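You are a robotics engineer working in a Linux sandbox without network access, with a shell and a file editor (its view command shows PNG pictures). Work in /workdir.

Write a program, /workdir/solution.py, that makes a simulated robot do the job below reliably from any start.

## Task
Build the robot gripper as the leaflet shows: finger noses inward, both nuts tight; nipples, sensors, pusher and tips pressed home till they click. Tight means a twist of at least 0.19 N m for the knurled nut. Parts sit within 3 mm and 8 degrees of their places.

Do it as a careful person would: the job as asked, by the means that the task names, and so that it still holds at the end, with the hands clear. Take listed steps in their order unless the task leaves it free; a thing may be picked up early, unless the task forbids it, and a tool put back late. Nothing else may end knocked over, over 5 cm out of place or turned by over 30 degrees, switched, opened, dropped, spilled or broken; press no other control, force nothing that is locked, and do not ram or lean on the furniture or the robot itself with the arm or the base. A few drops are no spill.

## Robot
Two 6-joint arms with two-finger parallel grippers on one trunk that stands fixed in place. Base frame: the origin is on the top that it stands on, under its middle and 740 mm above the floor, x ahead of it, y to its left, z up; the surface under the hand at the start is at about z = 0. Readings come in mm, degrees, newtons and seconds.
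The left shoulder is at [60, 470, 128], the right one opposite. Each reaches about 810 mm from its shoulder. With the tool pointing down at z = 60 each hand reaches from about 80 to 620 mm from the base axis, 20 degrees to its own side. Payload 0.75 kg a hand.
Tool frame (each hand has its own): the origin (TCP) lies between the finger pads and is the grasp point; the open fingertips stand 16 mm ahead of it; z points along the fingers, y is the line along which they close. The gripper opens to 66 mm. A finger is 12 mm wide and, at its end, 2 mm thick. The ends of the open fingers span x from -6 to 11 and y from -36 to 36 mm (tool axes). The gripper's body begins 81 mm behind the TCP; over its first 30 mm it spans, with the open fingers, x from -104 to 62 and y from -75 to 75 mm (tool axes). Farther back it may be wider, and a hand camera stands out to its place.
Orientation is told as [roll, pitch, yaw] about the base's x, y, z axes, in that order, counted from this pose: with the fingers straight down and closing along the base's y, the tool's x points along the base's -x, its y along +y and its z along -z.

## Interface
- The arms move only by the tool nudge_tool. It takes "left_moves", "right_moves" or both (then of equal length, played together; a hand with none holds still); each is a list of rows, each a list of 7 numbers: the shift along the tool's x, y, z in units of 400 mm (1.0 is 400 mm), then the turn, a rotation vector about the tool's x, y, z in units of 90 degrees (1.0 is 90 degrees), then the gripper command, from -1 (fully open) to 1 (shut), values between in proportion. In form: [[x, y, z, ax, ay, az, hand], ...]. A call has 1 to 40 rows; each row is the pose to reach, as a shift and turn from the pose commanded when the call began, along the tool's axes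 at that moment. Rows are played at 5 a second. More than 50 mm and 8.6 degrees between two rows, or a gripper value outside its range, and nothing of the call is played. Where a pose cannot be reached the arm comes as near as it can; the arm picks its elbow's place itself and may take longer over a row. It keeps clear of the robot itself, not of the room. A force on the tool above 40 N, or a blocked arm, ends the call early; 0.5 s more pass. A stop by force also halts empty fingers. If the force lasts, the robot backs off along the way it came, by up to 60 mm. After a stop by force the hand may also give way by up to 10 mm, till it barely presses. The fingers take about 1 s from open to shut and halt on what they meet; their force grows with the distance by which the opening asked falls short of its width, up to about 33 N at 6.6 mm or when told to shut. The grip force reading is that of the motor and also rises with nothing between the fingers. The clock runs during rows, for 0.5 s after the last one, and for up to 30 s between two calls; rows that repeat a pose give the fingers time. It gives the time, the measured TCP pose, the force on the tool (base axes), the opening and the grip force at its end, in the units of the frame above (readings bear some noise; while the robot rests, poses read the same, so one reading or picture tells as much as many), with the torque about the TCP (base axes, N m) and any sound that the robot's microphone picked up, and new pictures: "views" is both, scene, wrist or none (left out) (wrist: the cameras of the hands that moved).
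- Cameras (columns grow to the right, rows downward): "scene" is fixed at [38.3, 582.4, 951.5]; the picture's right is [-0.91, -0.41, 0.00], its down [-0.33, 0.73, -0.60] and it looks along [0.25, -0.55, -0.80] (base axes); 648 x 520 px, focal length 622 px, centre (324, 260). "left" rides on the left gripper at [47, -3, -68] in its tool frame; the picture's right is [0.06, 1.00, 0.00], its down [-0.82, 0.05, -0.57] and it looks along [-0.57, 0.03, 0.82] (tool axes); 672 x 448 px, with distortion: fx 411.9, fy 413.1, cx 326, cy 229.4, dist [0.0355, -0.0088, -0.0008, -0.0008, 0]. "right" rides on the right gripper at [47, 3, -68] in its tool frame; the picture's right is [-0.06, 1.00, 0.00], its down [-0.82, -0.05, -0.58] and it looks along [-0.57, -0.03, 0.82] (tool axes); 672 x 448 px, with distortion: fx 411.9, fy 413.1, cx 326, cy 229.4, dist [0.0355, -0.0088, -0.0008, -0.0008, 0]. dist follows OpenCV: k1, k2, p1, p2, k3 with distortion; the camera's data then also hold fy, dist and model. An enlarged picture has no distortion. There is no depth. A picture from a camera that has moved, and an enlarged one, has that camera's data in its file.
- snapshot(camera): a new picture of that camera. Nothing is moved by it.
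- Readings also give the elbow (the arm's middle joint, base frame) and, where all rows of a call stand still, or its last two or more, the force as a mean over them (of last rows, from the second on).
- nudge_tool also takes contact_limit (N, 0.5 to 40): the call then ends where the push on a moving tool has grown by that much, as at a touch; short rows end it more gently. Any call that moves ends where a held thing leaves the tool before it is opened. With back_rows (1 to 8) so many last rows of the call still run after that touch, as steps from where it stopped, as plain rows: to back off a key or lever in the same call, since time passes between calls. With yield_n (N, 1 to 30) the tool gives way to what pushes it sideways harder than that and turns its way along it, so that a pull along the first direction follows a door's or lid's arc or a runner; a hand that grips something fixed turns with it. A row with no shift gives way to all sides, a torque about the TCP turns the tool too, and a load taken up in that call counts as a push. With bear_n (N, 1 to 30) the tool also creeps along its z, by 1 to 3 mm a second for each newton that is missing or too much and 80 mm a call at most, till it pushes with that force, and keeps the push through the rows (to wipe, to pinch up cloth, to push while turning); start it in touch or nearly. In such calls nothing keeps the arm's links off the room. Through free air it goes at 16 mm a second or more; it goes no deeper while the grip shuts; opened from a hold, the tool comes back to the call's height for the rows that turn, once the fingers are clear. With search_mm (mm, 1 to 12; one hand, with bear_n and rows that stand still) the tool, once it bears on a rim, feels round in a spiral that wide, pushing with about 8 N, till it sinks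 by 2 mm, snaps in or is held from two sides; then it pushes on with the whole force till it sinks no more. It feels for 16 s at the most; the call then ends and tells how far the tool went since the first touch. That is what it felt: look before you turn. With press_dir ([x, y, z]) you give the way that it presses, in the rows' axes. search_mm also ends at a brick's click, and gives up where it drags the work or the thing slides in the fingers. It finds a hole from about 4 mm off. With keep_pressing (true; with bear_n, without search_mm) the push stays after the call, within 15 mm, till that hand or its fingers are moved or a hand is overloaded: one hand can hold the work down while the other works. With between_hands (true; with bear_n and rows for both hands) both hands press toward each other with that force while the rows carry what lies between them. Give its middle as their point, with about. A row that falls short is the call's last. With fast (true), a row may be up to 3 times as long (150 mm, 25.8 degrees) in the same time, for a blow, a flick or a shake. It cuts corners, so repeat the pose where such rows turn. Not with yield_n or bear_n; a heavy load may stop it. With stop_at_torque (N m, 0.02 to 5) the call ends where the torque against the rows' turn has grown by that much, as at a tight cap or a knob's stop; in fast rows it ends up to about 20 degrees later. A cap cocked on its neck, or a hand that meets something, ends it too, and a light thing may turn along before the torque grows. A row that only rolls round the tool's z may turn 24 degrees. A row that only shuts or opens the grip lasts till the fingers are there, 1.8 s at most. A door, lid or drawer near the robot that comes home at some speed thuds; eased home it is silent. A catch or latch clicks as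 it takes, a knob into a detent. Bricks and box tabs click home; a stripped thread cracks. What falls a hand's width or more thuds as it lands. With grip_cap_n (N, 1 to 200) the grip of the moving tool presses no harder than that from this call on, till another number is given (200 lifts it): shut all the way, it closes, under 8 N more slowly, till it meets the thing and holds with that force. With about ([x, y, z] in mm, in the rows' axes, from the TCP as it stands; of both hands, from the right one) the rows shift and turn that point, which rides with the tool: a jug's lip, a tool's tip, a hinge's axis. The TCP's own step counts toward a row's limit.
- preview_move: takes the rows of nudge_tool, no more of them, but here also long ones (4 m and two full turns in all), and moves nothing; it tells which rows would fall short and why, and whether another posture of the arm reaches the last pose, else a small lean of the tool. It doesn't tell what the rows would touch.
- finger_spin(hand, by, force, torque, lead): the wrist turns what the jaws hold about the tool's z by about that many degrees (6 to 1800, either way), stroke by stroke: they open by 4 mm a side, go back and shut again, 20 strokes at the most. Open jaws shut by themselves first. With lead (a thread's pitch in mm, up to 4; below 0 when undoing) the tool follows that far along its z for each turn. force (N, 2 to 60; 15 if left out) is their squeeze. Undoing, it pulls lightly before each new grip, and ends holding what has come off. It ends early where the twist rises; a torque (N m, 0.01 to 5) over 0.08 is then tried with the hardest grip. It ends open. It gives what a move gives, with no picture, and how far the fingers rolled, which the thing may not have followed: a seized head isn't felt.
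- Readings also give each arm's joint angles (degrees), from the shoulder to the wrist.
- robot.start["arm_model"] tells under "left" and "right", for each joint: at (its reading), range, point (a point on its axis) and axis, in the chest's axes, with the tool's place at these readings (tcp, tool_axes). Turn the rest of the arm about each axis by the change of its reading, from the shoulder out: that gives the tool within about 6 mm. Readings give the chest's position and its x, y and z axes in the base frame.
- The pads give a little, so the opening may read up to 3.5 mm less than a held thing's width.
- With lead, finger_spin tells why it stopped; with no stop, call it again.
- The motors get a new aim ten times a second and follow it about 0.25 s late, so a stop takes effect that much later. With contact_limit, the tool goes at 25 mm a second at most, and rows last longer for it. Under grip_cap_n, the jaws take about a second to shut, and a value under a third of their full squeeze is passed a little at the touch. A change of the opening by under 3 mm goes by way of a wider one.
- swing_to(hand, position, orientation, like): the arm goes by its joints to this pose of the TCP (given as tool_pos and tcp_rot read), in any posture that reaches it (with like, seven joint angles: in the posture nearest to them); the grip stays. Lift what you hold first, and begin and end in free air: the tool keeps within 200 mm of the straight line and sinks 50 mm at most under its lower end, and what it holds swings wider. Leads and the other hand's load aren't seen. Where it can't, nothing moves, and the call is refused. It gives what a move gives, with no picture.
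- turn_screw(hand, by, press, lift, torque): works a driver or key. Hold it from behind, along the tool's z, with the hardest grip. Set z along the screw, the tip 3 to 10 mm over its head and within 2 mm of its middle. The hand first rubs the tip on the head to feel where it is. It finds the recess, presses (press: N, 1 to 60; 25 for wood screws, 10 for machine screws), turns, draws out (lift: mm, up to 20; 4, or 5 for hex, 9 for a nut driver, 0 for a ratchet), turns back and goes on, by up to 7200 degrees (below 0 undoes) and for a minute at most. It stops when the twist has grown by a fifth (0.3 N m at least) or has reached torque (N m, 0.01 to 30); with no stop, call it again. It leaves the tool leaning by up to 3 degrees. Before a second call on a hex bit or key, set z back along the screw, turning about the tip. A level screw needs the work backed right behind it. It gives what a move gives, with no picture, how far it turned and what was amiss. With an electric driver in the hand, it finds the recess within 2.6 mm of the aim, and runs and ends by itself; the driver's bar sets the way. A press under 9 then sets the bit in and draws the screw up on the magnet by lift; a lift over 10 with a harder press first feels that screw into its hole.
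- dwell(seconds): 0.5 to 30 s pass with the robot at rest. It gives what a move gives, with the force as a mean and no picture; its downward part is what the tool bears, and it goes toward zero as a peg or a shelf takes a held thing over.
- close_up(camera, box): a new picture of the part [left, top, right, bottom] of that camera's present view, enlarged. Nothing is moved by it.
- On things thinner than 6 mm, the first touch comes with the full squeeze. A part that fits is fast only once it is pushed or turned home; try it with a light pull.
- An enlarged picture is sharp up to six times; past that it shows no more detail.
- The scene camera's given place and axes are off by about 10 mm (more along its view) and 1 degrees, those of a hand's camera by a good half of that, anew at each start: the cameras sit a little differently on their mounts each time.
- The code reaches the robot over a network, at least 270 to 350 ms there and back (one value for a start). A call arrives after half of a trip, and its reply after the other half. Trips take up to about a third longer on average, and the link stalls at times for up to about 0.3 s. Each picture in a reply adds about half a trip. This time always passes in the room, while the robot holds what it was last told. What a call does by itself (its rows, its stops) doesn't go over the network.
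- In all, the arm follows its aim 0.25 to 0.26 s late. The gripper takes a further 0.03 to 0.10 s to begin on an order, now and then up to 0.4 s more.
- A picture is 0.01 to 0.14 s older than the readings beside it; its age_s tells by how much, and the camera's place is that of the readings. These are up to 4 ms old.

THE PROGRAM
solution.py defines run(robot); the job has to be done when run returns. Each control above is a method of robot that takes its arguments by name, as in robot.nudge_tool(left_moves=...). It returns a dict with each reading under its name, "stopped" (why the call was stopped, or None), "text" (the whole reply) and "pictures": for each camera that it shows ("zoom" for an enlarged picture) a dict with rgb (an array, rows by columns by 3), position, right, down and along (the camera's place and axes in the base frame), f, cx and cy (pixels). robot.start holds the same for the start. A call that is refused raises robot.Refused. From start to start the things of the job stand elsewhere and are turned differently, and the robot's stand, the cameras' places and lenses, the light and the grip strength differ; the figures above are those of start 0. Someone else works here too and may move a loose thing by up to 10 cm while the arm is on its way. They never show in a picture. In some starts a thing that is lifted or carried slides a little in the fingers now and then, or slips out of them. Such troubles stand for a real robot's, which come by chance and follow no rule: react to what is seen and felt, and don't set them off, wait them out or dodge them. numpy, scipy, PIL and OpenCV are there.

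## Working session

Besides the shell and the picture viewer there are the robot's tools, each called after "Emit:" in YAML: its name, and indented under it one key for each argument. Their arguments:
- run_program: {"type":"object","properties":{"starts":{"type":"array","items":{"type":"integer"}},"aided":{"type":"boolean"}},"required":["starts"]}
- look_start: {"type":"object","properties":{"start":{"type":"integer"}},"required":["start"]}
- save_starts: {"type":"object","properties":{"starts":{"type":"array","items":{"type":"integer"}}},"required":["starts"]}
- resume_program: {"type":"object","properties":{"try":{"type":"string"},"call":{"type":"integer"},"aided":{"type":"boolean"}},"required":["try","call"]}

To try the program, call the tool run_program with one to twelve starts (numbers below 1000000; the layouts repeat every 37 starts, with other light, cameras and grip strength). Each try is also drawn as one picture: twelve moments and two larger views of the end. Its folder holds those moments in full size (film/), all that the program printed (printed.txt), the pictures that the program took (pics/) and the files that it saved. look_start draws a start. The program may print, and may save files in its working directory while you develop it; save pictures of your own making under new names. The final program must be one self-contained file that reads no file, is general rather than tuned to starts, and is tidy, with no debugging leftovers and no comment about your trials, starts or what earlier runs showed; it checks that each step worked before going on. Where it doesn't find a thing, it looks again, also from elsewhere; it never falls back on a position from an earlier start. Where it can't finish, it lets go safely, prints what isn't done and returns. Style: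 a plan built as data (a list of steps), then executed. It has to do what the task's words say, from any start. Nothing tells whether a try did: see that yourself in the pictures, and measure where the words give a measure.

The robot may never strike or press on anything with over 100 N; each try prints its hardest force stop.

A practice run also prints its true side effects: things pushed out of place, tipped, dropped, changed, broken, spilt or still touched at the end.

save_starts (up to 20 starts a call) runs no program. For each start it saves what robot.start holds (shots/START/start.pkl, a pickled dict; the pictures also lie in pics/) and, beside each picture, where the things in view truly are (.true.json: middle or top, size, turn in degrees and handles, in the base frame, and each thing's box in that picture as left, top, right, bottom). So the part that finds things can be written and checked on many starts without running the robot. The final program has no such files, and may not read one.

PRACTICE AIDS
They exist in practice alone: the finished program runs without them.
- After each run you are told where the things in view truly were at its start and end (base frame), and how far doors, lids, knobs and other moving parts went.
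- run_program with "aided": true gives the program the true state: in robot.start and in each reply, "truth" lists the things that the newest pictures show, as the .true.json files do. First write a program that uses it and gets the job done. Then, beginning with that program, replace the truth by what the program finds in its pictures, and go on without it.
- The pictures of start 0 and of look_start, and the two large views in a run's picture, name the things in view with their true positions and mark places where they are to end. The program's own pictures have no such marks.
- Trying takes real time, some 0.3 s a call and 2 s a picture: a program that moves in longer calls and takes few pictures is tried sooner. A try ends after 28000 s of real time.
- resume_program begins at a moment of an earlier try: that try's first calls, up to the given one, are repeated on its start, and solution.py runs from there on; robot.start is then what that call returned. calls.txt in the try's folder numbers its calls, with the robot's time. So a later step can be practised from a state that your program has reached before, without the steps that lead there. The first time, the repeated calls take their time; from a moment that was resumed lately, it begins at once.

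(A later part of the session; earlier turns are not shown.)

View /workdir/runs/066_start28/film.png

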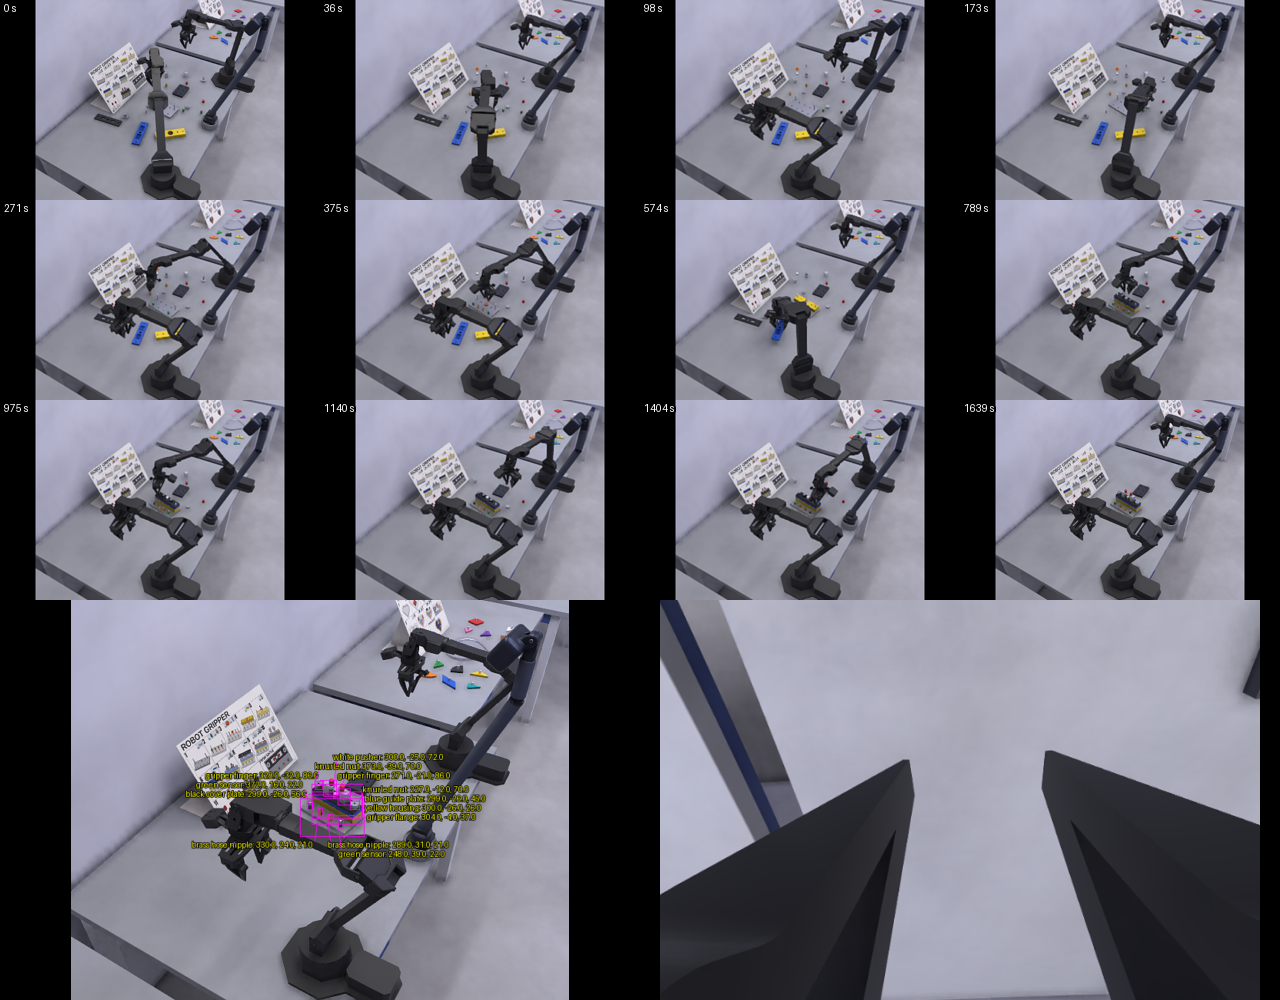

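```bash
cd /workdir && cat src/h_plan.py && cat src/b_parts.py
```

```text
# ---------------------------------------------------------------- choosing grasps

PINCH = np.array([2.5, 0.0, 11.5])  # where the pads meet a part, in the tool's frame
HOVER = 40.0
EASY_REACH = 555.0  # how far from its shoulder a hand can work upright
SLIGHT_LEANS = (0, 10, 20)
ALL_LEANS = (0, 12, -12, 24, -24, 35, -35, 44, -44, 50)


@dataclass(frozen=True)
class Hold:
    """Where a part may be pinched: a point, the width there and the ways the camera may face."""
    point: tuple
    width: float
    yaws: tuple = tuple(range(0, 360, 15))
    cost: float = 0.0


HOLDS = {
    "sensor": [Hold((0, 0, 21), 14)],
    "nipple": [Hold((0, 0, 18.5), 14.9, tuple(range(0, 360, 60))),
               Hold((0, 0, 18.5), 17.2, tuple(range(30, 360, 60)), 4.0)],
    "ring": [Hold((0, 0, 6), 26)],
    "pin": [Hold((0, 0, 21.5), 8)],
    "housing": [Hold((0, 0, 16), 46, (0, 180))],
    "piston": [Hold((0, 0, 22), 12)],
    "guide": [Hold((0, 0, 8), 46, (0, 180))],
    "slide": [Hold((0, 0, 19), 14, (0, 90, 180, 270))],
    "cover": [Hold((0, 0, 5.8), 46, (0, 180))],
    "pusher": [Hold((0, 0, 8.5), 18)],
    "nut": [Hold((0, 0, 12), 26)],
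    "finger": [Hold((0, 0, 24), 24, (0, 180)), Hold((4.35, 0, 35), 32.7, (90, 270), 0.5)],
    "tip": [Hold((0, 0, 12), 16)],
}


@cache
def hand_shape(opening):
    """All of the hand that may touch something: fingers, camera, body and wrist."""
    shape = Shape()
    for blade in jaws_shape(opening).solids[::2]:
        shape.solid(blade)
    for side in (1, -1):
        shape.prism(rectangle(50, 38, 0, side * (opening / 2 + 27)), -81, -42)
    shape.prism(rectangle(44, 44, 48), -115, -54)
    shape.prism(rectangle(84, 154), -150, -78)
    shape.prism(rectangle(70, 54, -71), -145, -84)
    return shape.prism(rectangle(110, 110), -260, -150)


def clearance(tool):
    """How high the lowest corner of the hand is over the table."""
    return apply(tool, hand_shape(0).corners)[:, 2].min()


@dataclass
class Carry:
    """One move of a part: the arm, the tool's pose in the part's frame, and how the part is left."""
    arm: Arm
    grasp: np.ndarray
    width: float
    goal: Thing
    cost: float

    def claims(self, thing):
        """The room that this carry of the thing needs."""
        hand = hand_shape(self.width + 14)
        return [self.goal] + [Thing("hand", end.body @ self.grasp, hand) for end in (thing, self.goal)]


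def cheapest(carries):
    return min(filter(None, carries), key=lambda carry: carry.cost, default=None)


def alike(thing):
    """The thing in each turn in which it looks and works the same."""
    step = SYMMETRY.get(thing.kind, 15) if abs(thing.body[2, 2]) > 0.99 else 360
    return [replace(thing, place=thing.place @ flat_pose(0, 0, 0, yaw)) for yaw in range(0, 360, step)]


def grasps(thing, holds, leans):
    """(Tool pose in the part's frame, width, cost) of each way to take it with level jaws."""
    for hold, lean in itertools.product(holds, leans):
        for yaw in hold.yaws:
            across = thing.body[:3, :3] @ turn((0, 0, yaw))[:, 1]
            rotation = tool_rotation(np.degrees(np.arctan2(-across[0], across[1])), lean)
            tool = pose(apply(thing.body, hold.point), rotation) @ pose(-PINCH)
            rise = max(thing.place[2, 3] + 1.0 - clearance(tool), 0)
            if abs(across[2]) < 0.05 and rise < 4:
                yield inverse(thing.body) @ shifted(tool, UP * rise), hold.width, hold.cost + abs(lean) / 12


def more_upright(thing):
    """The shapes in which a tipped part may be let go so that it ends nearer to upright."""
    upright, down = SHAPES[thing.kind], -thing.shape.rest[2, :3]
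    shapes = [shape for shape in rests(thing.kind) if lean_of(shape.rest) < lean_of(thing.body) - 40]
    if down[2] < 0.99:
        side = unit(down * (1, 1, 0))
        foot = upright.corners[upright.corners[:, 2] < 0.5] - upright.centre_of_mass
        slant = 0.5 * np.arctan2((foot @ side).max(), upright.centre_of_mass[2])
        shapes.append(tipped(upright, side * np.sin(slant) - UP * np.cos(slant)))
    return sorted(shapes, key=lambda shape: lean_of(shape.rest))


def dragged(thing, point, shift):
    """The thing after it has been drawn over the table by one of its points."""
    place, step = thing.place, shift / 10
    for _ in range(10):
        lever = place[:3, :3] @ point * (1, 1, 0)
        yaw = np.cross(lever, step)[2] / (lever @ lever + 0.6 * thing.shape.radius ** 2) / RAD
        place = shifted(place @ flat_pose(*point, yaw) @ pose(-point), step)
    return replace(thing, place=place)


class Planner:
    """Weighs the ways to move one thing among the others."""

    def __init__(self, table, thing, ignored=(), claims=()):
        self.thing = thing
        self.obstacles = [other for other in (*table.everything, *claims) if other not in (thing, *ignored)]
        self.failed_grasps = table.failed_grasps
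        self.landmarks = np.array([fixture.spot for fixture in table.fixtures])
        self.known, self.asked = {}, {}

    def strain(self, arm, tool, opening, lift=HOVER):
        """How awkward the pose is; infinite where the arm cannot go there and that much higher."""
        key = arm.side, opening, lift, (tool.round(2) + 0.0).tobytes()
            self.known[key] = np.inf
            joints = arm.chain.joints(tool)
            if joints[2] > JOINT_LOW[2] and abs(joints[3]) < JOINT_HIGH[3] + 10 and clearance(tool) > 0:
                margin = min(arm.margin(tool), arm.margin(shifted(tool, UP * lift)))
                gap = gap_between(hand_shape(opening), tool, self.obstacles) if margin > 0 else 0
                if gap > 1.5:
                    stretch = max(62 - joints[2], 0)
                    failures = sum(length(twist_between(tool, failed)) < 20 for failed in self.failed_grasps)
                    self.known[key] = (15 / (margin + 4) + 8 / gap + stretch / 5 + abs(joints[5]) / 300
                                       + arm.crowding(tool) ** 2 / 600 + 4 * failures)

    def is_allowed(self, arm, tool):
        """Whether the robot lets the hand come down to this pose."""
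        key = arm.side, (tool.round(2) + 0.0).tobytes()
        if key not in self.asked:
            self.asked[key] = not any(arm.is_held_off(arm.raised(tool, height)) for height in (0, 20, 45, 75))
        return self.asked[key]

    def carry(self, arm, thing, goals, lift=HOVER, leans=ALL_LEANS, holds=None):
        """The easiest carry of the thing to one of the goals, or None."""
        best = Carry(arm, None, 0, None, np.inf)
        for grasp, width, cost in grasps(thing, holds or HOLDS[thing.kind], leans):
            start = cost + self.strain(arm, thing.body @ grasp, width + 14) if cost < best.cost - 1 else np.inf
            for goal in goals if start < best.cost - 0.5 else []:
                total = start + self.strain(arm, goal.body @ grasp, width + 8, lift)
                if total < best.cost and all(self.is_allowed(arm, end.body @ grasp) for end in (thing, goal)):
                    best = Carry(arm, grasp, width, goal, total)
        return best if best.goal else None

    def free_spots(self, giver, taker):
        """Bare spots that suit both arms, the best first; the table is sure to reach as far as its fixtures."""
        low, high = self.landmarks.min(0) + 50, self.landmarks.max(0) - 50
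        grid = np.array([(x, y, 5.0) for x in np.arange(low[0], high[0], 12) for y in np.arange(low[1], high[1], 12)])
        inside = np.minimum(grid[:, :2] - low, high - grid[:, :2]).min(1)
        room = np.min([other.distances(grid) for other in self.obstacles] + [inside + 90], 0)
        outline = self.thing.shape.corners[:, :2]
        far_giver, far_taker = (length(grid[:, :2] - arm.chain.shoulder[:2]) for arm in (giver, taker))
        wanted = length(outline).max() + (45 if self.thing.body[2, 2] > 0.99 else 150)
        score = (np.minimum(room, wanted) - 0.5 * np.maximum(far_taker - 520, 0)
                 - 0.2 * np.maximum(far_giver - 540, 0) - 0.02 * length(grid[:, :2] - self.thing.spot)
                 - 0.5 * np.maximum(170 - length(grid[:, :2]), 0))
        usable = (far_taker < 580) & (far_giver < 660) & (np.minimum(far_giver, far_taker) > 280)
        usable &= room > outline.max(0).min() + 14
        for _ in range(10):
            if usable.any():
                spot = grid[np.where(usable, score, -np.inf).argmax()]
                usable &= length(grid - spot) > 40
                yield spot[:2]

    def turned(self, spot, shape, step=30, room=14):
        """The thing in this shape at the spot, in each turn that makes a difference and has room."""
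        span = SYMMETRY.get(self.thing.kind, 1) if abs(shape.rest[2, 2]) > 0.99 else 360
        stops = [Thing(self.thing.kind, flat_pose(*spot, 0, yaw), shape) for yaw in range(0, span, step)]
        return [stop for stop in stops if gap_between(shape, stop.place, self.obstacles) > room]

    def relay(self, giver, taker, onward):
        """The giver's carry to a spot from where the taker can go on; onward(taker, thing) plans that."""
        found = []
        if length(self.thing.spot - giver.chain.shoulder[:2]) < 740:
            for spot in self.free_spots(giver, taker):
                for stop in self.turned(spot, self.thing.shape):
                    second = onward(taker, stop)
                    first = second and self.carry(giver, self.thing, alike(stop))
                    if first:
                        found.append(replace(first, cost=first.cost + second.cost + 1))
                if len({tuple(carry.goal.spot) for carry in found}) >= 3:
                    break
        return cheapest(found)

    def first_carry(self, arms, takers, onward, easy):
        """The carry that `onward` plans if it is easy; else the better of it and a way by another spot."""
        direct = cheapest(onward(arm, self.thing) for arm in takers)
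        if direct and direct.cost < easy:
            return direct
        return cheapest([direct] + [self.relay(giver, taker, onward) for giver in arms for taker in takers])

    def toward_seat(self, arms, seats, lift):
        def onward(arm, thing):
            carry = self.carry(arm, thing, seats, lift, SLIGHT_LEANS)
            return carry and replace(carry, cost=carry.cost + 40 * arm.glare ** 2)

        takers = [arm for arm in arms if length(seats[0].spot - arm.chain.shoulder[:2]) < 640]
        return self.first_carry(arms, takers, onward, 6)

    def toward_upright(self, arms):
        shapes = more_upright(self.thing)
        spots = {arm: list(self.free_spots(arm, arm))[:4] for arm in arms}

        def onward(arm, thing):
            for shape in shapes:
                goals = [goal for spot in spots[arm] for stop in self.turned(spot, shape, 15) for goal in alike(stop)]
                carry = self.carry(arm, thing, goals)
                if carry:
                    return replace(carry, cost=carry.cost + lean_of(shape.rest) / 10)
            return None

        return self.first_carry(arms, arms, onward, 25)

    def aside(self, arms):
        """The easiest carry to a bare spot."""
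        return cheapest(self.carry(arm, self.thing, alike(stop)) for arm in arms
                        for spot in list(self.free_spots(arm, arm))[:3] for stop in self.turned(spot, self.thing.shape))

    def toward_reach(self, arms, stud):
        """The least drag of the thing by its stud that brings this stud into easy reach."""
        found = []
        for arm, slant in itertools.product(arms, range(-45, 46, 15)):
            way = (arm.chain.shoulder - apply(self.thing.place, stud)) * (1, 1, 0)
            shift = turn((0, 0, slant)) @ unit(way) * (length(way) - EASY_REACH + 10) / np.cos(slant * RAD)
            goal = dragged(self.thing, stud, shift)
            twist = twist_between(self.thing.place, goal.place)
            upset = max(length(twist[:3]) / 40, length(twist[3:]) / 27)
            if upset < 1.5 and gap_between(goal.shape, goal.place, self.obstacles) > 12:
                carry = self.carry(arm, self.thing, [goal], holds=[Hold(tuple(stud), 5.8)])
                found.append(carry and replace(carry, cost=carry.cost + 20 * upset))
        return cheapest(found)

# ---------------------------------------------------------------- the parts

STUD_X, DOWEL_X, SLIDE_X, STACK_Y, PORT_Y = 74, 42, 33, 22, -32
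FLANGE_TOP, STUD_TOP = 14, 74
FINGER_PIN_X = 12.3


def pair(x, y=0):
    return [(-x, y), (x, y)]


def flange_shape():
    shape = Shape().prism(rectangle(184, 100), 0.2, FLANGE_TOP - 0.2)
    shape.holes(4.15, FLANGE_TOP - 0.2, pair(21, PORT_Y) + pair(63, PORT_Y) + pair(DOWEL_X, STACK_Y))
    for x, y in pair(STUD_X, STACK_Y):
        shape.lathe([(2.9, FLANGE_TOP), (2.9, STUD_TOP - 1.2), (1.8, STUD_TOP)], x, y)
    return shape.lathe([(6, FLANGE_TOP), (6, 20.8), (4.9, 21.9)], 0, STACK_Y)


def plate_shape(height, bore, window=None):
    shape = Shape().prism(rectangle(172, 46), 0, height)
    shape.holes(3.55, height, pair(STUD_X)).holes(bore, height, [(0, 0)])
    if window is None:
        return shape.holes(4.4, height, pair(DOWEL_X))
    for x, y in pair(SLIDE_X):
        shape.loop(rectangle(*window, x, y), height)
    return shape


def finger_shape():
    shape = Shape().prism(rectangle(24, 24), 0, 30.3).loop(rectangle(24, 24), 15.5)
    shape.loop(rectangle(15, 15), 0)
    shape.prism(rectangle(32.7, 24, 4.35), 30.3, 39.9)
    return shape.lathe([(3, 40), (3, 47), (2, 48)], FINGER_PIN_X)


def leaflet_shape():
    shape = Shape()
    face = np.array([(0, -210, 0), (0, 210, 0), (130, 210, 282), (130, -210, 282)], float)
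    shape.lines += zip(face, np.roll(face, 1, 0))
    return shape.solid(np.r_[face, face[:2] + (195, 0, 0)])


SHAPES = {
    "leaflet": leaflet_shape(),
    "trunk": Shape().lathe([(56, 0), (56, 40), (42, 40), (42, 100), (25, 100), (25, 600)]),
    "mount": Shape().prism(polygon(109, 16)[1::2], 0, 9).lathe([(68, 9), (68, 82), (55, 82), (55, 160)]),
    "flange": flange_shape(),
    "rack": Shape().prism(rectangle(111.7, 73.7), 0, 16).holes(
        4.1, 16, list(itertools.product((-38, 0, 38), (-19, 19)))),
    "housing": plate_shape(24, 15.9),
    "guide": plate_shape(14, 7.05, (39.7, 25.6)),
    "cover": plate_shape(8.7, 7.05, (26, 16.2)),
    "sensor": Shape().lathe([(3, 0), (4, 1), (4, 10), (7, 10), (7, 27), (6, 28), (4, 28), (4, 35),
                             (3, 36)]),
    "nipple": Shape().lathe([(3, 0), (3.95, 1), (3.95, 10)]).prism(polygon(8.6, 6), 10, 22).lathe(
        [(3.5, 22), (3.5, 26), (4.6, 26), (3.2, 33)]),
    "ring": Shape().lathe([(13, 0), (13, 10), (6.5, 10)]),
    "pin": Shape().lathe([(3, 0), (4, 1), (4, 28.5), (2.55, 30)]),
    "piston": Shape().lathe([(15.5, 0.3), (15.5, 2.7), (15.5, 5.8), (15.5, 11), (6, 11), (6, 38.5),
                             (4.7, 39.9), (3, 39.9), (3, 47), (2, 48)]),
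    "slide": Shape().prism(rectangle(38, 24), 0, 8.7).prism(rectangle(14.1, 14.1), 8.7, 34.4).prism(
        rectangle(14.1, 14.1), 34.4, 35.9, rectangle(11.1, 11.1)),
    "pusher": Shape().lathe([(3.2, 0), (9, 0), (9, 12.9), (7, 14.9)]),
    "nut": Shape().lathe([(3.25, 0), (7, 0), (7, 6), (13, 6), (13, 18), (3.25, 18)]),
    "finger": finger_shape(),
    "tip": Shape().lathe([(3.2, 0), (8, 0), (8, 18.1), (6, 20.1)]),
}

SYMMETRY = {"flange": 360, "leaflet": 360, "finger": 360, "rack": 180, "housing": 180, "guide": 180,
            "cover": 180, "slide": 180, "nipple": 60}
LARGE = {"flange": 1, "rack": 1, "housing": 1, "guide": 1, "cover": 1}
SMALL = {"sensor": 2, "nipple": 2, "ring": 1, "pin": 2, "piston": 1, "slide": 2, "pusher": 1,
         "nut": 2, "finger": 2, "tip": 2}
CAPS = ("pusher", "tip")
TINTS = {"housing": (0.11, 1.0), "guide": (-0.4, -0.6), "nipple": (0.22, 0.7), "sensor": (-0.45, 0.3),
         "ring": (0.5, 0.55), "tip": (0.9, 0.0)}
WEIGHTS = {"housing": 4.5, "guide": 2.5, "cover": 1.7, "slide": 0.8, "finger": 0.7}  # newtons


@cache
def rests(kind):
    """The part's shapes as it may come to rest on the table, from upright to upside down."""
    shape, found = SHAPES[kind], {}
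    corners = shape.corners - shape.centre_of_mass
    rocked = unit(at_height(polygon(0.4, 12), 1))
    for down in ConvexHull(corners).equations[:, :3]:
        steady = (corners @ turn_onto(UP, down) @ rocked.T).max(0).min() > (corners @ down).max()
        if steady and down[2] > -0.99 and (kind != "ring" or down[2] < 0.99):
            if shape.is_round:
                down = np.array([length(down[:2]), 0, down[2]])
            side = round(np.degrees(np.arctan2(down[1], down[0] + 1e-6))) % SYMMETRY.get(kind, 360)
            found.setdefault((round(down[2], 2), side), down)
    return [shape] + [tipped(shape, down) for _, down in sorted(found.items())]
```

```bash
cd /workdir && sed -n 1,330p src/i_job.py
```

```text
# ---------------------------------------------------------------- handling parts

class Handler:
    """Takes, carries and sets down parts, with one arm at a time, and keeps the map up to date."""

    def __init__(self, arms, table):
        self.arms, self.table = arms, table
        self.arm = arms[0]
        self.vain_searches = 0

    def in_view(self):
        """All that a picture may show: the things of the map and the held part."""
        arm = self.arm
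        return self.table.everything + ([Thing(arm.part.kind, arm.body)] if arm.part else [])

    def aloft(self, tool):
        return self.arm.raised(tool, TRAVEL_HEIGHT - tool[2, 3])

    def room_at(self, tool):
        """The least distance from anything of the hand and its load at this pose."""
        arm = self.arm
        shapes = [(hand_shape(WIDEST), tool)] + ([(SHAPES[arm.part.kind], tool @ arm.held)] if arm.part else [])
        return min(gap_between(shape, place, self.table.everything) for shape, place in shapes)

    def travel(self, tool):
        """Rises and swings to high above the pose; draws the arm in if it would brush something."""
        arm = self.arm
        if arm.tool[2, 3] < TRAVEL_HEIGHT - 20:
            arm.glide(self.aloft(arm.tool), 35)
        goal = self.aloft(tool)
        way = np.linspace(arm.joints, arm.chain.readings_for(goal), 12)
        rooms = [self.room_at(arm.chain.true_tool(joints)) for joints in way]
        if min(rooms) < min(15, rooms[0], rooms[-1]):
            log('    detour', np.round(rooms))
            for joints in way[0], way[-1]:
                arm.swing(arm.polar(290, -arm.sign * joints[0]))
        arm.swing(goal)

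    def park(self):
        self.travel(self.arm.polar(*PARKED))

    def use(self, arm):
        if arm is not self.arm:
            self.park()
            self.arm = arm

    def look_round(self, spot, kinds):
        """Looks the table over, near the spot first, till no part of these kinds is missing."""
        def rank(view):
            arm, tool = view
            camera = tool @ arm.chain.mount
            middle = camera[:2, 3] - camera[:2, 2] * camera[2, 3] / camera[2, 2]
            return length(middle - spot) // 130, arm is not self.arm, length(middle - spot)

        views = sorted(((arm, arm.polar(*view)) for arm in self.arms if not arm.part for view in SURVEY), key=rank)
        for first in range(0, len(views), 4):
            shots = []
            for arm, tool in views[first:first + 4]:
                self.use(arm)
                arm.asked = WIDEST
                self.travel(tool)
                shots.append(arm.look())
            self.table.review(shots)
            log(N(), '   looked round', self.table.missing(self.table.counts), [(t.kind, t.spot.round(), round(lean_of(t.body))) for kind in kinds for t in self.table.of_kind(kind)])
            if not self.table.missing(kinds):
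                return
        self.vain_searches += 1

    def locate(self, thing):
        """Finds the thing from close by; it is struck from the map if it is not there."""
        shot, slack = self.arm.look(), spread(2.5, 2.5, 0.4, 0.15, 0.15, 5)
        match = shot.seek(thing.shape, shot.frame(thing), slack, shot.before(thing, self.in_view()))
        log(N(), '  seen', thing.kind, round(match.quality, 2), round(match.weakest, 2), len(match.points), twist_between(thing.place, shot.camera @ match.frame))
        if match.quality < 0.4 or thing.kind in LARGE and match.weakest < 0.58:
            self.table.things.remove(thing)
            raise Mishap(f"the {thing.kind} is not where it was")
        thing.place = levelled(shot.camera @ match.frame, thing.place[2, 3])
        expected, thing.shape = thing.shape, shot.way_up(thing, match.frame)
        if thing.shape is not expected:
            raise Mishap(f"the {thing.kind} is the other way up")

    def come_down(self, tool):
        """Lowers the open hand to the pose, and does so anew if it ends too far off."""
        arm = self.arm
        for attempt in range(3):
            if attempt:
                arm.glide(arm.raised(tool, 25))
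            arm.glide(shifted(tool, UP * 6), 12)
            arm.steer(tool, PINCH)
            st(arm, 'at part', tool)
            if abs(arm.miss(tool, PINCH)).max() < 2 + attempt:
                return
        raise Mishap("the hand does not get there")

    def pinch(self, thing, carry):
        self.use(carry.arm)
        arm = self.arm
        self.travel(thing.body @ carry.grasp)
        arm.asked = carry.width + 14
        arm.glide(arm.raised(thing.body @ carry.grasp, HOVER), views="wrist")
        self.table.failed_grasps.append(thing.body @ carry.grasp)
        self.locate(thing)
        self.come_down(thing.body @ carry.grasp)
        arm.set_jaws(0, grip_cap_n=6 if thing.kind == "ring" else 200)
        st(arm, 'shut', thing.body @ carry.grasp)
        if abs(arm.opening + 1 - carry.width) > 4:
            raise Mishap(f"the fingers missed the {thing.kind}")
        self.table.failed_grasps.pop()

    def grip(self, thing, carry):
        self.pinch(thing, carry)
        arm = self.arm
        self.table.things.remove(thing)
        arm.part, arm.gripped = thing, arm.opening
        arm.held = inverse(arm.tool) @ thing.body
        arm.held[1, 3] -= apply(arm.held @ carry.grasp, PINCH)[1]

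    def pick(self, thing, carry):
        """Grips and lifts the thing; puts it straight back if it does not come up as it stood."""
        self.grip(thing, carry)
        arm, tool = self.arm, self.arm.tool
        arm.load = WEIGHTS.get(thing.kind, 0.0)
        arm.glide(arm.raised(tool, HOVER), 12, views="wrist")
        if self.check_hold(arm.look()) < 0.35:
            self.come_down(tool)
            self.let_go()
            raise Mishap(f"the {thing.kind} hangs askew")

    def check_hold(self, shot):
        """Finds how the part sits in the fingers, where it may have slid; tells how sure that is."""
        arm, mount = self.arm, self.arm.chain.mount
        lever = retell(pose(-PINCH) @ arm.held)
        others = [(SHAPES["flange"], shot.frame(thing)) for thing in self.table.of_kind("flange")]

        def fit(slide, slack):
            frame = inverse(mount) @ shifted(arm.held, -slide * arm.tool[2, :3])
            return shot.fit(SHAPES[arm.part.kind], frame, lever @ slack @ lever.T, (10, 6, 4, 2.5, 1.5), others)

        match = fit(0, spread(1, 0.4, 0.5, 1, 2, 1))
        slid = max((fit(slide, spread(2, 0.4, 1.5, 1, 5, 2)) for slide in (-6, -3, 0, 3, 6, 9)),
                   key=lambda option: option.evidence)
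        log(N(), '  held', round(match.quality, 2), len(match.points), twist_between(arm.held, mount @ match.frame), *(['SLID', round(slid.quality, 2), len(slid.points), twist_between(arm.held, mount @ slid.frame)] if slid.quality > match.quality + 0.05 else []))
        if slid.quality > match.quality + max(0.08, 1 - len(match.points) / 30):
            match = slid
        arm.held = mount @ match.frame
        return match.quality

    def let_go(self, push=0.0):
        """Opens as wide as there is room, and lifts the hand off."""
        arm = self.arm
        arm.relax(push)
        roomy = gap_between(hand_shape(round(arm.opening) + 17), arm.tool, self.table.everything) > 3
        arm.part = None
        arm.set_jaws(arm.opening + (17 if roomy else 9))
        st(arm, 'open')
        arm.glide(arm.raised(arm.tool, HOVER), 12, views="wrist")

    def set_down(self, goal):
        arm = self.arm
        self.travel(goal.body @ inverse(arm.held))
        arm.glide(arm.raised(goal.body @ inverse(arm.held), HOVER), views="wrist")
        self.check_hold(arm.look())
        tool = goal.body @ inverse(arm.held)
        tool = shifted(tool, UP * max(-clearance(tool), 0))
        arm.glide(shifted(tool, UP * 5), 10)
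        for _ in range(3):
            if arm.miss(tool, PINCH)[2] < -0.7:
                arm.steer(shifted(tool, -UP), PINCH, free=0.3)
                st(arm, 'on table', tool)
        if arm.miss(tool, PINCH)[2] < -6:
            self.table.things.append(replace(goal, kind="obstacle"))
            raise Mishap(f"something lies where the {goal.kind} was to stand")
        self.table.things.append(goal)
        self.let_go()
        if goal.shape not in rests(goal.kind):
            goal.shape = SHAPES[goal.kind]
        self.locate(goal)

    def put_away(self):
        """Sets the held part down on a bare spot, as it stood or lay before."""
        arm, part = self.arm, self.arm.part
        planner, grasp = Planner(self.table, part), inverse(arm.held)

        def cost(goal):
            strain = planner.strain(arm, goal.body @ grasp, round(arm.opening) + 9)
            return min(strain, 50 - arm.margin(goal.body @ grasp)) + length(goal.spot - part.spot) / 200

        self.set_down(min((goal for spot in [part.spot, *planner.free_spots(arm, arm)]
                           for stop in planner.turned(spot, part.shape, 15, 5) for goal in alike(stop)), key=cost))

    def make_room(self, thing, plan):
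        """Moves a loose part aside that keeps plan(planner) from finding a carry; tells whether it did."""
        loose = [other for other in self.table.things if other.kind in HOLDS and other is not thing]
        carry = plan(Planner(self.table, thing, ignored=loose))
        claims = carry.claims(thing) if carry else []
        gaps = {other: gap_between(other.shape, other.place, claims) for other in loose}
        for other in sorted(loose, key=gaps.get):
            aside = gaps[other] < 20 and Planner(self.table, other, claims=claims).aside(self.arms)
            if aside:
                log('##', N(), 'ASIDE', other.kind, other.spot.round(), aside.arm.side, aside.goal.spot)
                self.pick(other, aside)
                self.set_down(aside.goal)
                return True
        return False

    def free_hands(self):
        """Leaves both hands open and empty."""
        for arm in self.arms:
            if arm.part:
                self.use(arm)
                self.put_away()
            elif not arm.asked:
                arm.set_jaws(arm.opening + 10)

    def recover(self, kind):
        """After a mishap: frees the hands, and finds the flange and the parts of this kind anew."""
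        spot = self.arm.tool[:2, 3]
        if self.table.missing(["flange"]) and any(arm.part for arm in self.arms):
            self.look_round(spot, ["flange"])
        self.free_hands()
        self.look_round(spot, [kind, "flange"])

    def withdraw(self):
        """Sets down what is still held, and takes the hands clear."""
        for _ in range(3):
            try:
                self.free_hands()
                return self.park()
            except TROUBLES as mishap:
                print(f"withdraw: {mishap}")


# ---------------------------------------------------------------- building

TIGHT = 0.19  # N m
FREE_RUN = 5.7 * 360  # how far a nut on its six turns of thread is sure to run freely


@dataclass(frozen=True)
class Step:
    """What to do, with which part, and its seat (x, y, z, yaw) on the flange.

    The part goes `depth` deep into or onto its `base`, and may have to click there.
    """
    action: str
    kind: str
    seat: tuple
    depth: float = 0.0
    base: str = "flange"
    clicks: bool = False


class Builder(Handler):
    """Puts the parts onto the flange."""

    def __init__(self, arms, table):
        super().__init__(arms, table)
        self.seat = self.target = None
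        self.done, self.turned = set(), Counter()

    @property
    def stack(self):
        """The flange with all that is built onto it."""
        for thing in self.table.of_kind("flange"):
            return thing
        raise Mishap("the flange is not to be seen")

    def rebuild(self, step, seat):
        """Notes that the step's part sits at this pose on the flange or, given None, is not there."""
        before = self.table.built.members
        members = [(shape, frame) for shape, frame in before
                   if shape is not SHAPES[step.kind] or length(frame[:2, 3] - step.seat[:2]) > 1]
        if seat is None:
            self.done -= {other for other in self.done if (other.kind, other.seat[0]) == (step.kind, step.seat[0])}
        else:
            members.append((SHAPES[step.kind], seat))
        self.table.counts[step.kind] -= len(members) - len(before)
        self.stack.shape = self.table.built = group(members)

    def see_stack(self, shot):
        """The pose of the flange as this shot shows it."""
        stack = self.stack
        match = shot.seek(stack.shape, shot.frame(stack), spread(2, 2, 0.5, 0.15, 0.15, 0.6),
                          shot.before(stack, self.in_view()))
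        log(N(), '  stack', round(match.quality, 2), round(match.weakest, 2), len(match.points), twist_between(stack.place, shot.camera @ match.frame))
        if len(match.points) < 50:
            return None
        if match.quality < 0.4 or match.weakest < 0.28:
            self.table.things.remove(stack)
            raise Mishap("the flange is not where it was")
        stack.place = levelled(shot.camera @ match.frame)
        return shot.camera @ match.frame

    def member(self, shot, seen, kind, spot):
        """The pose on the flange of the built part nearest to the spot, and all that may hide it."""
        members, frame = self.table.built.members, inverse(shot.camera) @ seen
        place = min((place for shape, place in members if shape is SHAPES[kind]),
                    key=lambda place: length(place[:3, 3] - spot))
        others = [(shape, frame @ other) for shape, other in members if other is not place]
        return place, others + shot.before(self.stack, self.in_view())

    def see_base(self, shot, seen, step, seat):
        """The seat as the play of the part that bears it has shifted it."""
        base, others = self.member(shot, seen, step.base, seat[:3, 3])
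        frame, rock = inverse(shot.camera) @ seen, 40 / SHAPES[step.base].radius
        match = shot.seek(SHAPES[step.base], frame @ base, spread(1, 1, 0.2, rock, rock, rock), others)
        log(N(), '  base', round(match.quality, 2), len(match.points), twist_between(frame @ base, match.frame))
        if len(match.points) < 30 or match.quality < 0.55:
            return self.seat
        return inverse(frame) @ match.frame @ inverse(base) @ seat

    def see_seated(self, step):
        """How high over its seat the picture shows the step's part; it is struck off if it is not there."""
        shot, shape = self.arm.look(), SHAPES[step.kind]
        seen = self.see_stack(shot)
        seen = self.stack.place if seen is None else seen
        place, others = self.member(shot, seen, step.kind, step.seat[:3])
        self.target = seen @ levelled(place, step.seat[2])
        frame = inverse(shot.camera) @ self.target
        match = max((shot.fit(shape, frame @ pose(UP * height), spread(0.3, 0.3, 1.5, 0.3, 0.3, 2), others=others)
                     for height in (0, 3, 6)), key=lambda option: option.quality)
        if step.base != "flange":
            in_play = shot.seek(shape, frame, spread(1.2, 1.2, 0.7, 1, 1, 3), others)
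            log(N(), '    play', round(match.quality, 2), round(twist_between(frame, match.frame)[2], 1), round(in_play.quality, 2))
            match = in_play if in_play.quality > match.quality - 0.1 else match
        log(N(), '  seated', step.kind, round(match.quality, 2), len(match.points), twist_between(frame, match.frame))
        if match.quality < 0.35 and len(match.points) > 30:
            self.rebuild(step, None)
```

```bash
cd /workdir && sed -n 330,620p src/i_job.py
```

```text
            self.rebuild(step, None)
            raise Mishap(f"the {step.kind} is not in its place")
        return twist_between(frame, match.frame)[2]

    def aim(self, step, seat):
        """Finds the held part and its seat in one picture."""
        shot = self.arm.look()
        self.check_hold(shot)
        seen = self.see_stack(shot)
        if seen is not None:
            if step.base != "flange":
                self.seat = self.see_base(shot, seen, step, seat)
            entry = seen @ self.seat @ pose(UP * step.depth)
            self.target = levelled(entry, entry[2, 3] - step.depth)

    def tool_at(self, height):
        """The tool's pose with the held part so high over its seat."""
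        return shifted(self.target, UP * height) @ inverse(self.arm.held)

    @property
    def offset(self):
        return self.arm.body[:3, 3] - self.target[:3, 3]

    def vantage(self):
        """A pose near the seat from which the camera sees the stack past a large held part."""
        arm, shot, stack = self.arm, self.arm.look(), self.stack
        load = [(SHAPES[arm.part.kind], inverse(arm.chain.mount) @ arm.held)]

        def merit(tool):
            if arm.margin(tool) < 0 or self.room_at(tool) < 15:
                return 0
            return len(shot.outline(stack.shape, inverse(tool @ arm.chain.mount) @ stack.place, load)[0])

        return max((self.aloft(self.tool_at(0) @ pose((back, aside, 0)))
                    for back in (0, 60, 120) for aside in (0, -70, 70)), key=merit)

    def sink(self, step):
        """Lowers the lined-up part into its seat, feeling for the way; tells whether it is nearly home."""
        arm, point = self.arm, self.arm.held[:3, 3]
        arm.heard = ""
        for level, free in ((7, 0.6), (3, 0.4), (-4, 0)):
            arm.steer(self.tool_at(step.depth + level), point, free=free)
            st(arm, 'level %d' % level, self.tool_at(step.depth + level))
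        if self.offset[2] > step.depth - 1 and length(self.offset[:2]) > 2:
            arm.steer(self.tool_at(step.depth + 2), point, free=0)
            st(arm, 'recentred', self.tool_at(step.depth + 2))
        for attempt in range(3):
            entered = max(step.depth - self.offset[2], 0)
            if entered < 2.5 and (entered > 1 or not attempt):
                arm.steer(self.tool_at(step.depth - entered - 1), point, rub=3.5, push=2, free=0)
                st(arm, 'rubbed', self.tool_at(step.depth))
        while 2.5 < self.offset[2] < step.depth - 2.5:
            before = self.offset[2]
            arm.steer(self.tool_at(max(before - 12, 0)), point, push=1, free=0)
            st(arm, 'down', self.tool_at(0))
            if self.offset[2] > max(before - 3, 2.5):
                arm.steer(self.tool_at(self.offset[2] - 2), point, rub=2.5, push=4, free=0)
                st(arm, 'rubbed', self.tool_at(0))
                if self.offset[2] > before - 3:
                    break
        return self.offset[2] < min(step.depth - 2.5, 7) and length(self.offset[:2]) < 6

    def press_home(self, step):
        """Presses ever harder till the part clicks or, if it is not to click, is down; tells whether it is."""
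        arm = self.arm
        for push in (8, 14, 20) if step.clicks else (3, 7):
            if arm.clicked:
                break
            arm.press(push, views="wrist")
            st(arm, 'pressed %d' % push, self.tool_at(0))
            self.check_hold(arm.look())
            if self.offset[2] < -7 and step.base == "finger":
                bases = [other for other in self.done if other.kind == step.base]
                self.rebuild(min(bases, key=lambda base: abs(base.seat[0] - step.seat[0])), None)
                raise Mishap(f"the {step.base} has come off")
            if not step.clicks and self.offset[2] < 2:
                return True
        return arm.clicked

    def leave_seated(self, step, seat):
        """Lets go of the part; the step counts as done until a check says otherwise."""
        self.rebuild(step, seat)
        self.done.add(step)
        self.let_go(1.5 if step.clicks else 0.0)

    def press_again(self, step, seat):
        """Takes a new hold of a part that stands loose in its seat, and presses it home."""
        thing = Thing(step.kind, self.stack.place @ seat)
        self.rebuild(step, None)
        self.table.things.append(thing)
        planner = Planner(self.table, thing)
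        carry = cheapest(planner.carry(arm, thing, [thing], HOVER, SLIGHT_LEANS) for arm in self.arms)
        if not carry:
            raise Mishap(f"the {step.kind} cannot be reached")
        carry.arm.heard = ""
        self.grip(thing, carry)
        self.press_home(step)
        self.leave_seated(step, seat)

    def insert(self, step, goal):
        arm = self.arm
        self.seat = seat = inverse(self.stack.place) @ goal.place
        self.target = goal.place
        if step.kind in LARGE:
            self.travel(self.vantage())
            self.aim(step, seat)
        self.travel(self.tool_at(0))
        for attempt in range(5):
            for height in (60, 12):
                arm.glide(arm.raised(self.tool_at(0), step.depth + height), views="wrist")
                self.aim(step, seat)
            save('m', self)
            if self.sink(step) and (self.press_home(step) or attempt > 0 and step.kind in SMALL):
                break
            log('   NOT SEATED', self.offset)
            arm.glide(arm.raised(arm.tool, step.depth + 12 - self.offset[2]), 8)
        else:
            raise Mishap(f"the {step.kind} does not go in")
        log('   SEATED', attempt, self.offset)
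        self.leave_seated(step, seat)
        height = self.see_seated(step)
        if step.clicks and not arm.clicked:
            log('   PRESS AGAIN', arm.heard)
            self.press_again(step, seat)
        if not (self.arm.clicked if step.clicks else height < 2.5):
            log('   LOOSE', height)
            self.rebuild(step, None)
            self.table.things.append(Thing(step.kind, shifted(self.stack.place @ seat, UP * max(height, 0))))

    def draw_in(self, step):
        """Drags the flange by the stud at this seat, if no hand could turn a nut there."""
        stack, stud = self.stack, np.array(step.seat[:3], float)

        def plan(planner):
            return planner.toward_reach(self.arms, stud)

        far = min(length((apply(stack.place, stud) - arm.chain.shoulder)[:2]) for arm in self.arms) > EASY_REACH
        carry = far and plan(Planner(self.table, stack))
        if carry:
            log('##', N(), 'DRAG', carry.arm.side, twist_between(stack.place, carry.goal.place), carry.cost, 'lean', round(180 - lean_of(stack.body @ carry.grasp)))
            self.pinch(stack, carry)
            start = self.arm.tool
            self.arm.glide(carry.goal.place @ carry.grasp, 5)
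            st(self.arm, 'dragged', carry.goal.place @ carry.grasp)
            stack.place = dragged(stack, stud, -self.arm.miss(start, PINCH) * (1, 1, 0)).place
            self.let_go()
            self.locate(stack)
        elif not (far and self.make_room(stack, plan)):
            self.done.add(step)

    def mount(self, step):
        """Moves a part one stage on: upright, into reach, or into its seat."""
        seats = alike(Thing(step.kind, self.stack.place @ flat_pose(*step.seat)))
        things = sorted(self.table.of_kind(step.kind),
                        key=lambda thing: lean_of(thing.body) + length(thing.spot - seats[0].spot) / 100)

        def plan(planner):
            if planner.thing.shape is SHAPES[step.kind]:
                return planner.toward_seat(self.arms, seats, step.depth + 12)
            return planner.toward_upright(self.arms)

        for thing in things:
            carry = plan(Planner(self.table, thing))
            if carry:
                log('##', N(), step.kind, round(lean_of(thing.body)), thing.spot.round(), carry.arm.side, 'direct' if carry.goal in seats else carry.goal.spot, 'cost', round(carry.cost, 1), 'lean', round(180 - lean_of(thing.body @ carry.grasp)), 'joints', carry.arm.chain.joints(thing.body @ carry.grasp).round(), carry.arm.chain.joints(carry.goal.body @ carry.grasp).round())
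                self.pick(thing, carry)
                return self.insert(step, carry.goal) if carry.goal in seats else self.set_down(carry.goal)
        if not any(self.make_room(thing, plan) for thing in things):
            raise Mishap(f"no {step.kind} is there to be taken")

    def grip_nut(self, step):
        """Takes a new grip on the nut; tells how high the nut still is."""
        arm, height = self.arm, self.see_seated(step)
        self.rebuild(step, shifted(flat_pose(*step.seat), UP * height))
        tool = pose(self.target[:3, 3] + UP * (height + 26), tool_rotation(yaw_of(arm.tool[:3, :3] @ TOOL_DOWN)))
        tool = tool @ pose((-1.5, 0, 0))
        log('    miss', arm.miss(tool, PINCH))
        if length(arm.miss(tool, PINCH) * (1, 1, 0.5)) > 2:
            arm.glide(arm.raised(tool, 25))
            self.come_down(tool)
        arm.set_jaws(0, grip_cap_n=200)
        if abs(arm.opening - 24.5) > 3:
            raise Mishap("the fingers missed the nut")
        return height

    def free_rolls(self, arm, spot):
        """The widest run of tool poses over the spot through which the hand can roll freely."""
        bearing = np.degrees(np.arctan2(*(spot - arm.chain.shoulder)[1::-1]))
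        tools = [pose(spot, tool_rotation(bearing - roll)) for roll in range(-140, 141, 10)]
        runs = itertools.groupby(tools, lambda tool: not arm.is_held_off(tool)
                                 and gap_between(hand_shape(40), tool, self.table.fixtures) > 12)
        return max((list(run) for free, run in runs if free), key=len, default=[])

    def wring(self, high, idle):
        """Turns the held nut on in short steps, till the fingers walk off it; yields its twist at each."""
        arm, peak, start, firm = self.arm, 0.0, None, 0
        while arm.joints[5] < high - 10 and firm < 3:
            if peak < 0.09:
                start = arm.tool
            elif length(arm.miss(start, PINCH * UP)[:2]) > 3.5:
                return
            arm.roll(15 if peak < 0.09 else 4, 2)
            peak = max(peak, arm.twist - idle)
            firm += arm.twist - idle > 1.5 * TIGHT
            yield arm.twist - idle

    def tighten(self, step):
        """Runs the nut down in long strokes, then turns it in short steps till the twist is high."""
        spot = apply(self.stack.place, step.seat[:3]) + UP * 28
        self.use(min(self.arms, key=lambda arm: length(spot - arm.chain.shoulder)))
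        arm, tools = self.arm, self.free_rolls(self.arm, spot)
        if len(tools) < 5:
            raise Mishap("there is no room to turn the nut")
        low, high = (arm.chain.readings_for(tool)[5] for tool in (tools[0], tools[-1]))
        log('##', N(), 'tighten', arm.side, low, high, arm.chain.joints(tools[0]).round())
        self.travel(tools[0])
        arm.asked = 40
        arm.glide(arm.raised(tools[0], HOVER))
        frictions, idle, rises, slips = [], [0.1], [0.0] * 3, 0
        for _ in range(int(3500 / (high - low)) + 5):
            arm.set_jaws(40)
            arm.roll(low - arm.joints[5], views="wrist")
            frictions.append(abs(arm.twist))
            height = self.grip_nut(step)
            run = min(height * 360, FREE_RUN - self.turned[step], high - arm.joints[5])
            self.turned[step] += high - arm.joints[5]
            if run > 15 and not slips:
                arm.roll(run, 2)
                idle.append(arm.twist)
                st(arm, 'ran %d %.2f' % (run, arm.twist))
            stroke = list(self.wring(high, np.median(idle)))
            log(N(), '  wrung', np.round(np.array(stroke) * 100).astype(int))
            rises = sorted(rises + stroke)
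            slips += max(stroke, default=0) > TIGHT
            if rises[-3] > 1.5 * TIGHT or slips == 5:
                break
        log('   TIGHT', np.round(rises[-4:], 2), round(np.median(idle), 2), slips, arm.reply[arm.side + '_finger_force'])
        twist = rises[-3] + np.median(idle) - np.median(frictions)
        print(f"tighten nut: twist of {twist:.2f} N m")
        self.let_go()
        if twist > 1.2 * TIGHT and self.see_seated(step) < 2.5:
            self.done.add(step)


PLAN = [
    Step("draw_in", "flange", (-STUD_X, STACK_Y, 25, 0)),
    Step("draw_in", "flange", (STUD_X, STACK_Y, 25, 0)),
    Step("mount", "sensor", (-63, PORT_Y, 4, 0), 10, clicks=True),
    Step("mount", "sensor", (63, PORT_Y, 4, 0), 10, clicks=True),
    Step("mount", "nipple", (-21, PORT_Y, 4, 30), 10, clicks=True),
    Step("mount", "nipple", (21, PORT_Y, 4, 30), 10, clicks=True),
    Step("mount", "ring", (0, STACK_Y, 14, 0), 8),
    Step("mount", "pin", (-DOWEL_X, STACK_Y, 3, 0), 11),
    Step("mount", "pin", (DOWEL_X, STACK_Y, 3, 0), 11),
    Step("mount", "housing", (0, STACK_Y, 14, 0), 60),
    Step("mount", "piston", (0, STACK_Y, 24, 0), 14, "housing"),
    Step("mount", "guide", (0, STACK_Y, 38, 0), 36),
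    Step("mount", "slide", (-SLIDE_X, STACK_Y, 42, 0), 10, "guide"),
    Step("mount", "slide", (SLIDE_X, STACK_Y, 42, 0), 10, "guide"),
    Step("mount", "cover", (0, STACK_Y, 52, 0), 26),
    Step("mount", "pusher", (0, STACK_Y, 64, 0), 8, "piston", clicks=True),
    Step("mount", "nut", (-STUD_X, STACK_Y, 67, 0), 7),
    Step("tighten", "nut", (-STUD_X, STACK_Y, 61, 0)),
    Step("mount", "nut", (STUD_X, STACK_Y, 67, 0), 7),
    Step("tighten", "nut", (STUD_X, STACK_Y, 61, 0)),
    Step("mount", "finger", (-SLIDE_X, STACK_Y, 62, 0), 16, "slide"),
    Step("mount", "finger", (SLIDE_X, STACK_Y, 62, 180), 16, "slide"),
    Step("mount", "tip", (FINGER_PIN_X - SLIDE_X, STACK_Y, 102, 0), 8, "finger", clicks=True),
    Step("mount", "tip", (SLIDE_X - FINGER_PIN_X, STACK_Y, 102, 0), 8, "finger", clicks=True),
]


def carry_out(builder, plan):
    """Works at the first step that is not done, and looks round after each mishap."""
    tries, troubled = Counter(), False
    while step := next((step for step in plan if step not in builder.done), None):
        tries[step] += 1
        if tries[step] > 14 or builder.vain_searches > 3:
            return
        begin(builder, step, tries[step])
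        try:
            if troubled:
                builder.recover(step.kind)
                troubled = False
            getattr(builder, step.action)(step)
            truth_of(step) if step in builder.done else 0
        except TROUBLES as mishap:
            log('!!', N(), mishap, builder.arm.tool[:3, 3], builder.arm.reply["clock"])
            save('e', builder)
            print(f"{step.action} {step.kind}: {mishap}")
            troubled = True
```

```bash
cd /workdir && python3 - <<'E'
import cv2, glob, numpy as np
ims=[]
for s in (28,36,29,30,35,27,31,32,33):
    f=glob.glob(f'runs/066_start{s}/film/11_*.png')[0]
    im=cv2.imread(f)
    hsv=cv2.cvtColor(im,cv2.COLOR_BGR2HSV)
    m=((hsv[...,0]>18)&(hsv[...,0]<35)&(hsv[...,1]>120)&(hsv[...,2]>50)).astype(np.uint8)
    m[:150]=0
    n,l,st,c=cv2.connectedComponentsWithStats(cv2.dilate(m,np.ones((3,3),np.uint8)))
    print(s,im.shape,[(c[i].round(),st[i,4]) for i in np.argsort(-st[:,4])[1:4]])
E
```

```text
28 (400, 640, 3) [(array([334., 211.]), np.int32(504)), (array([252., 186.]), np.int32(95)), (array([213., 184.]), np.int32(9))]
36 (400, 640, 3) [(array([320., 259.]), np.int32(323)), (array([245., 193.]), np.int32(115)), (array([305., 260.]), np.int32(45))]
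29 (400, 640, 3) [(array([294., 225.]), np.int32(428)), (array([349., 158.]), np.int32(103)), (array([291., 205.]), np.int32(9))]
30 (400, 640, 3) [(array([331., 186.]), np.int32(632)), (array([410., 157.]), np.int32(111)), (array([430., 192.]), np.int32(15))]
35 (400, 640, 3) [(array([322., 185.]), np.int32(532)), (array([242., 179.]), np.int32(141)), (array([338., 170.]), np.int32(14))]
27 (400, 640, 3) [(array([349., 165.]), np.int32(288)), (array([327., 158.]), np.int32(70)), (array([322., 150.]), np.int32(22))]
31 (400, 640, 3) [(array([336., 177.]), np.int32(495)), (array([315., 173.]), np.int32(66)), (array([324., 182.]), np.int32(56))]
32 (400, 640, 3) [(array([308., 192.]), np.int32(384)), (array([233., 157.]), np.int32(137)), (array([304., 203.]), np.int32(51))]
33 (400, 640, 3) [(array([338., 180.]), np.int32(844)), (array([314., 181.]), np.int32(37))]
```

```bash
cd /workdir && python3 - <<'E'
import cv2, glob, numpy as np
C={28:(334,211),36:(320,259),29:(294,225),30:(331,186),35:(322,185),32:(308,192)}
ims=[]
for s,(x,y) in C.items():
    im=cv2.imread(glob.glob(f'runs/066_start{s}/film/11_*.png')[0])
    c=im[y-40:y+24,x-44:x+44]
    c=cv2.resize(c,None,fx=6,fy=6,interpolation=cv2.INTER_CUBIC)
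    c=np.clip(c.astype(float)*1.4,0,255).astype(np.uint8)
    cv2.putText(c,str(s),(5,25),0,0.9,(0,255,255),2)
    ims.append(c)
cv2.imwrite('/tmp/a.png',np.vstack([np.hstack(ims[:3]),np.hstack(ims[3:])]))
E
for s in 28 36 29 30 35; do ls runs/066_start$s/pics | tail -2; done
```

```text
914_right.json
914_right.png
877_right.json
877_right.png
966_left.json
966_left.png
950_left.json
950_left.png
910_right.json
910_right.png
```

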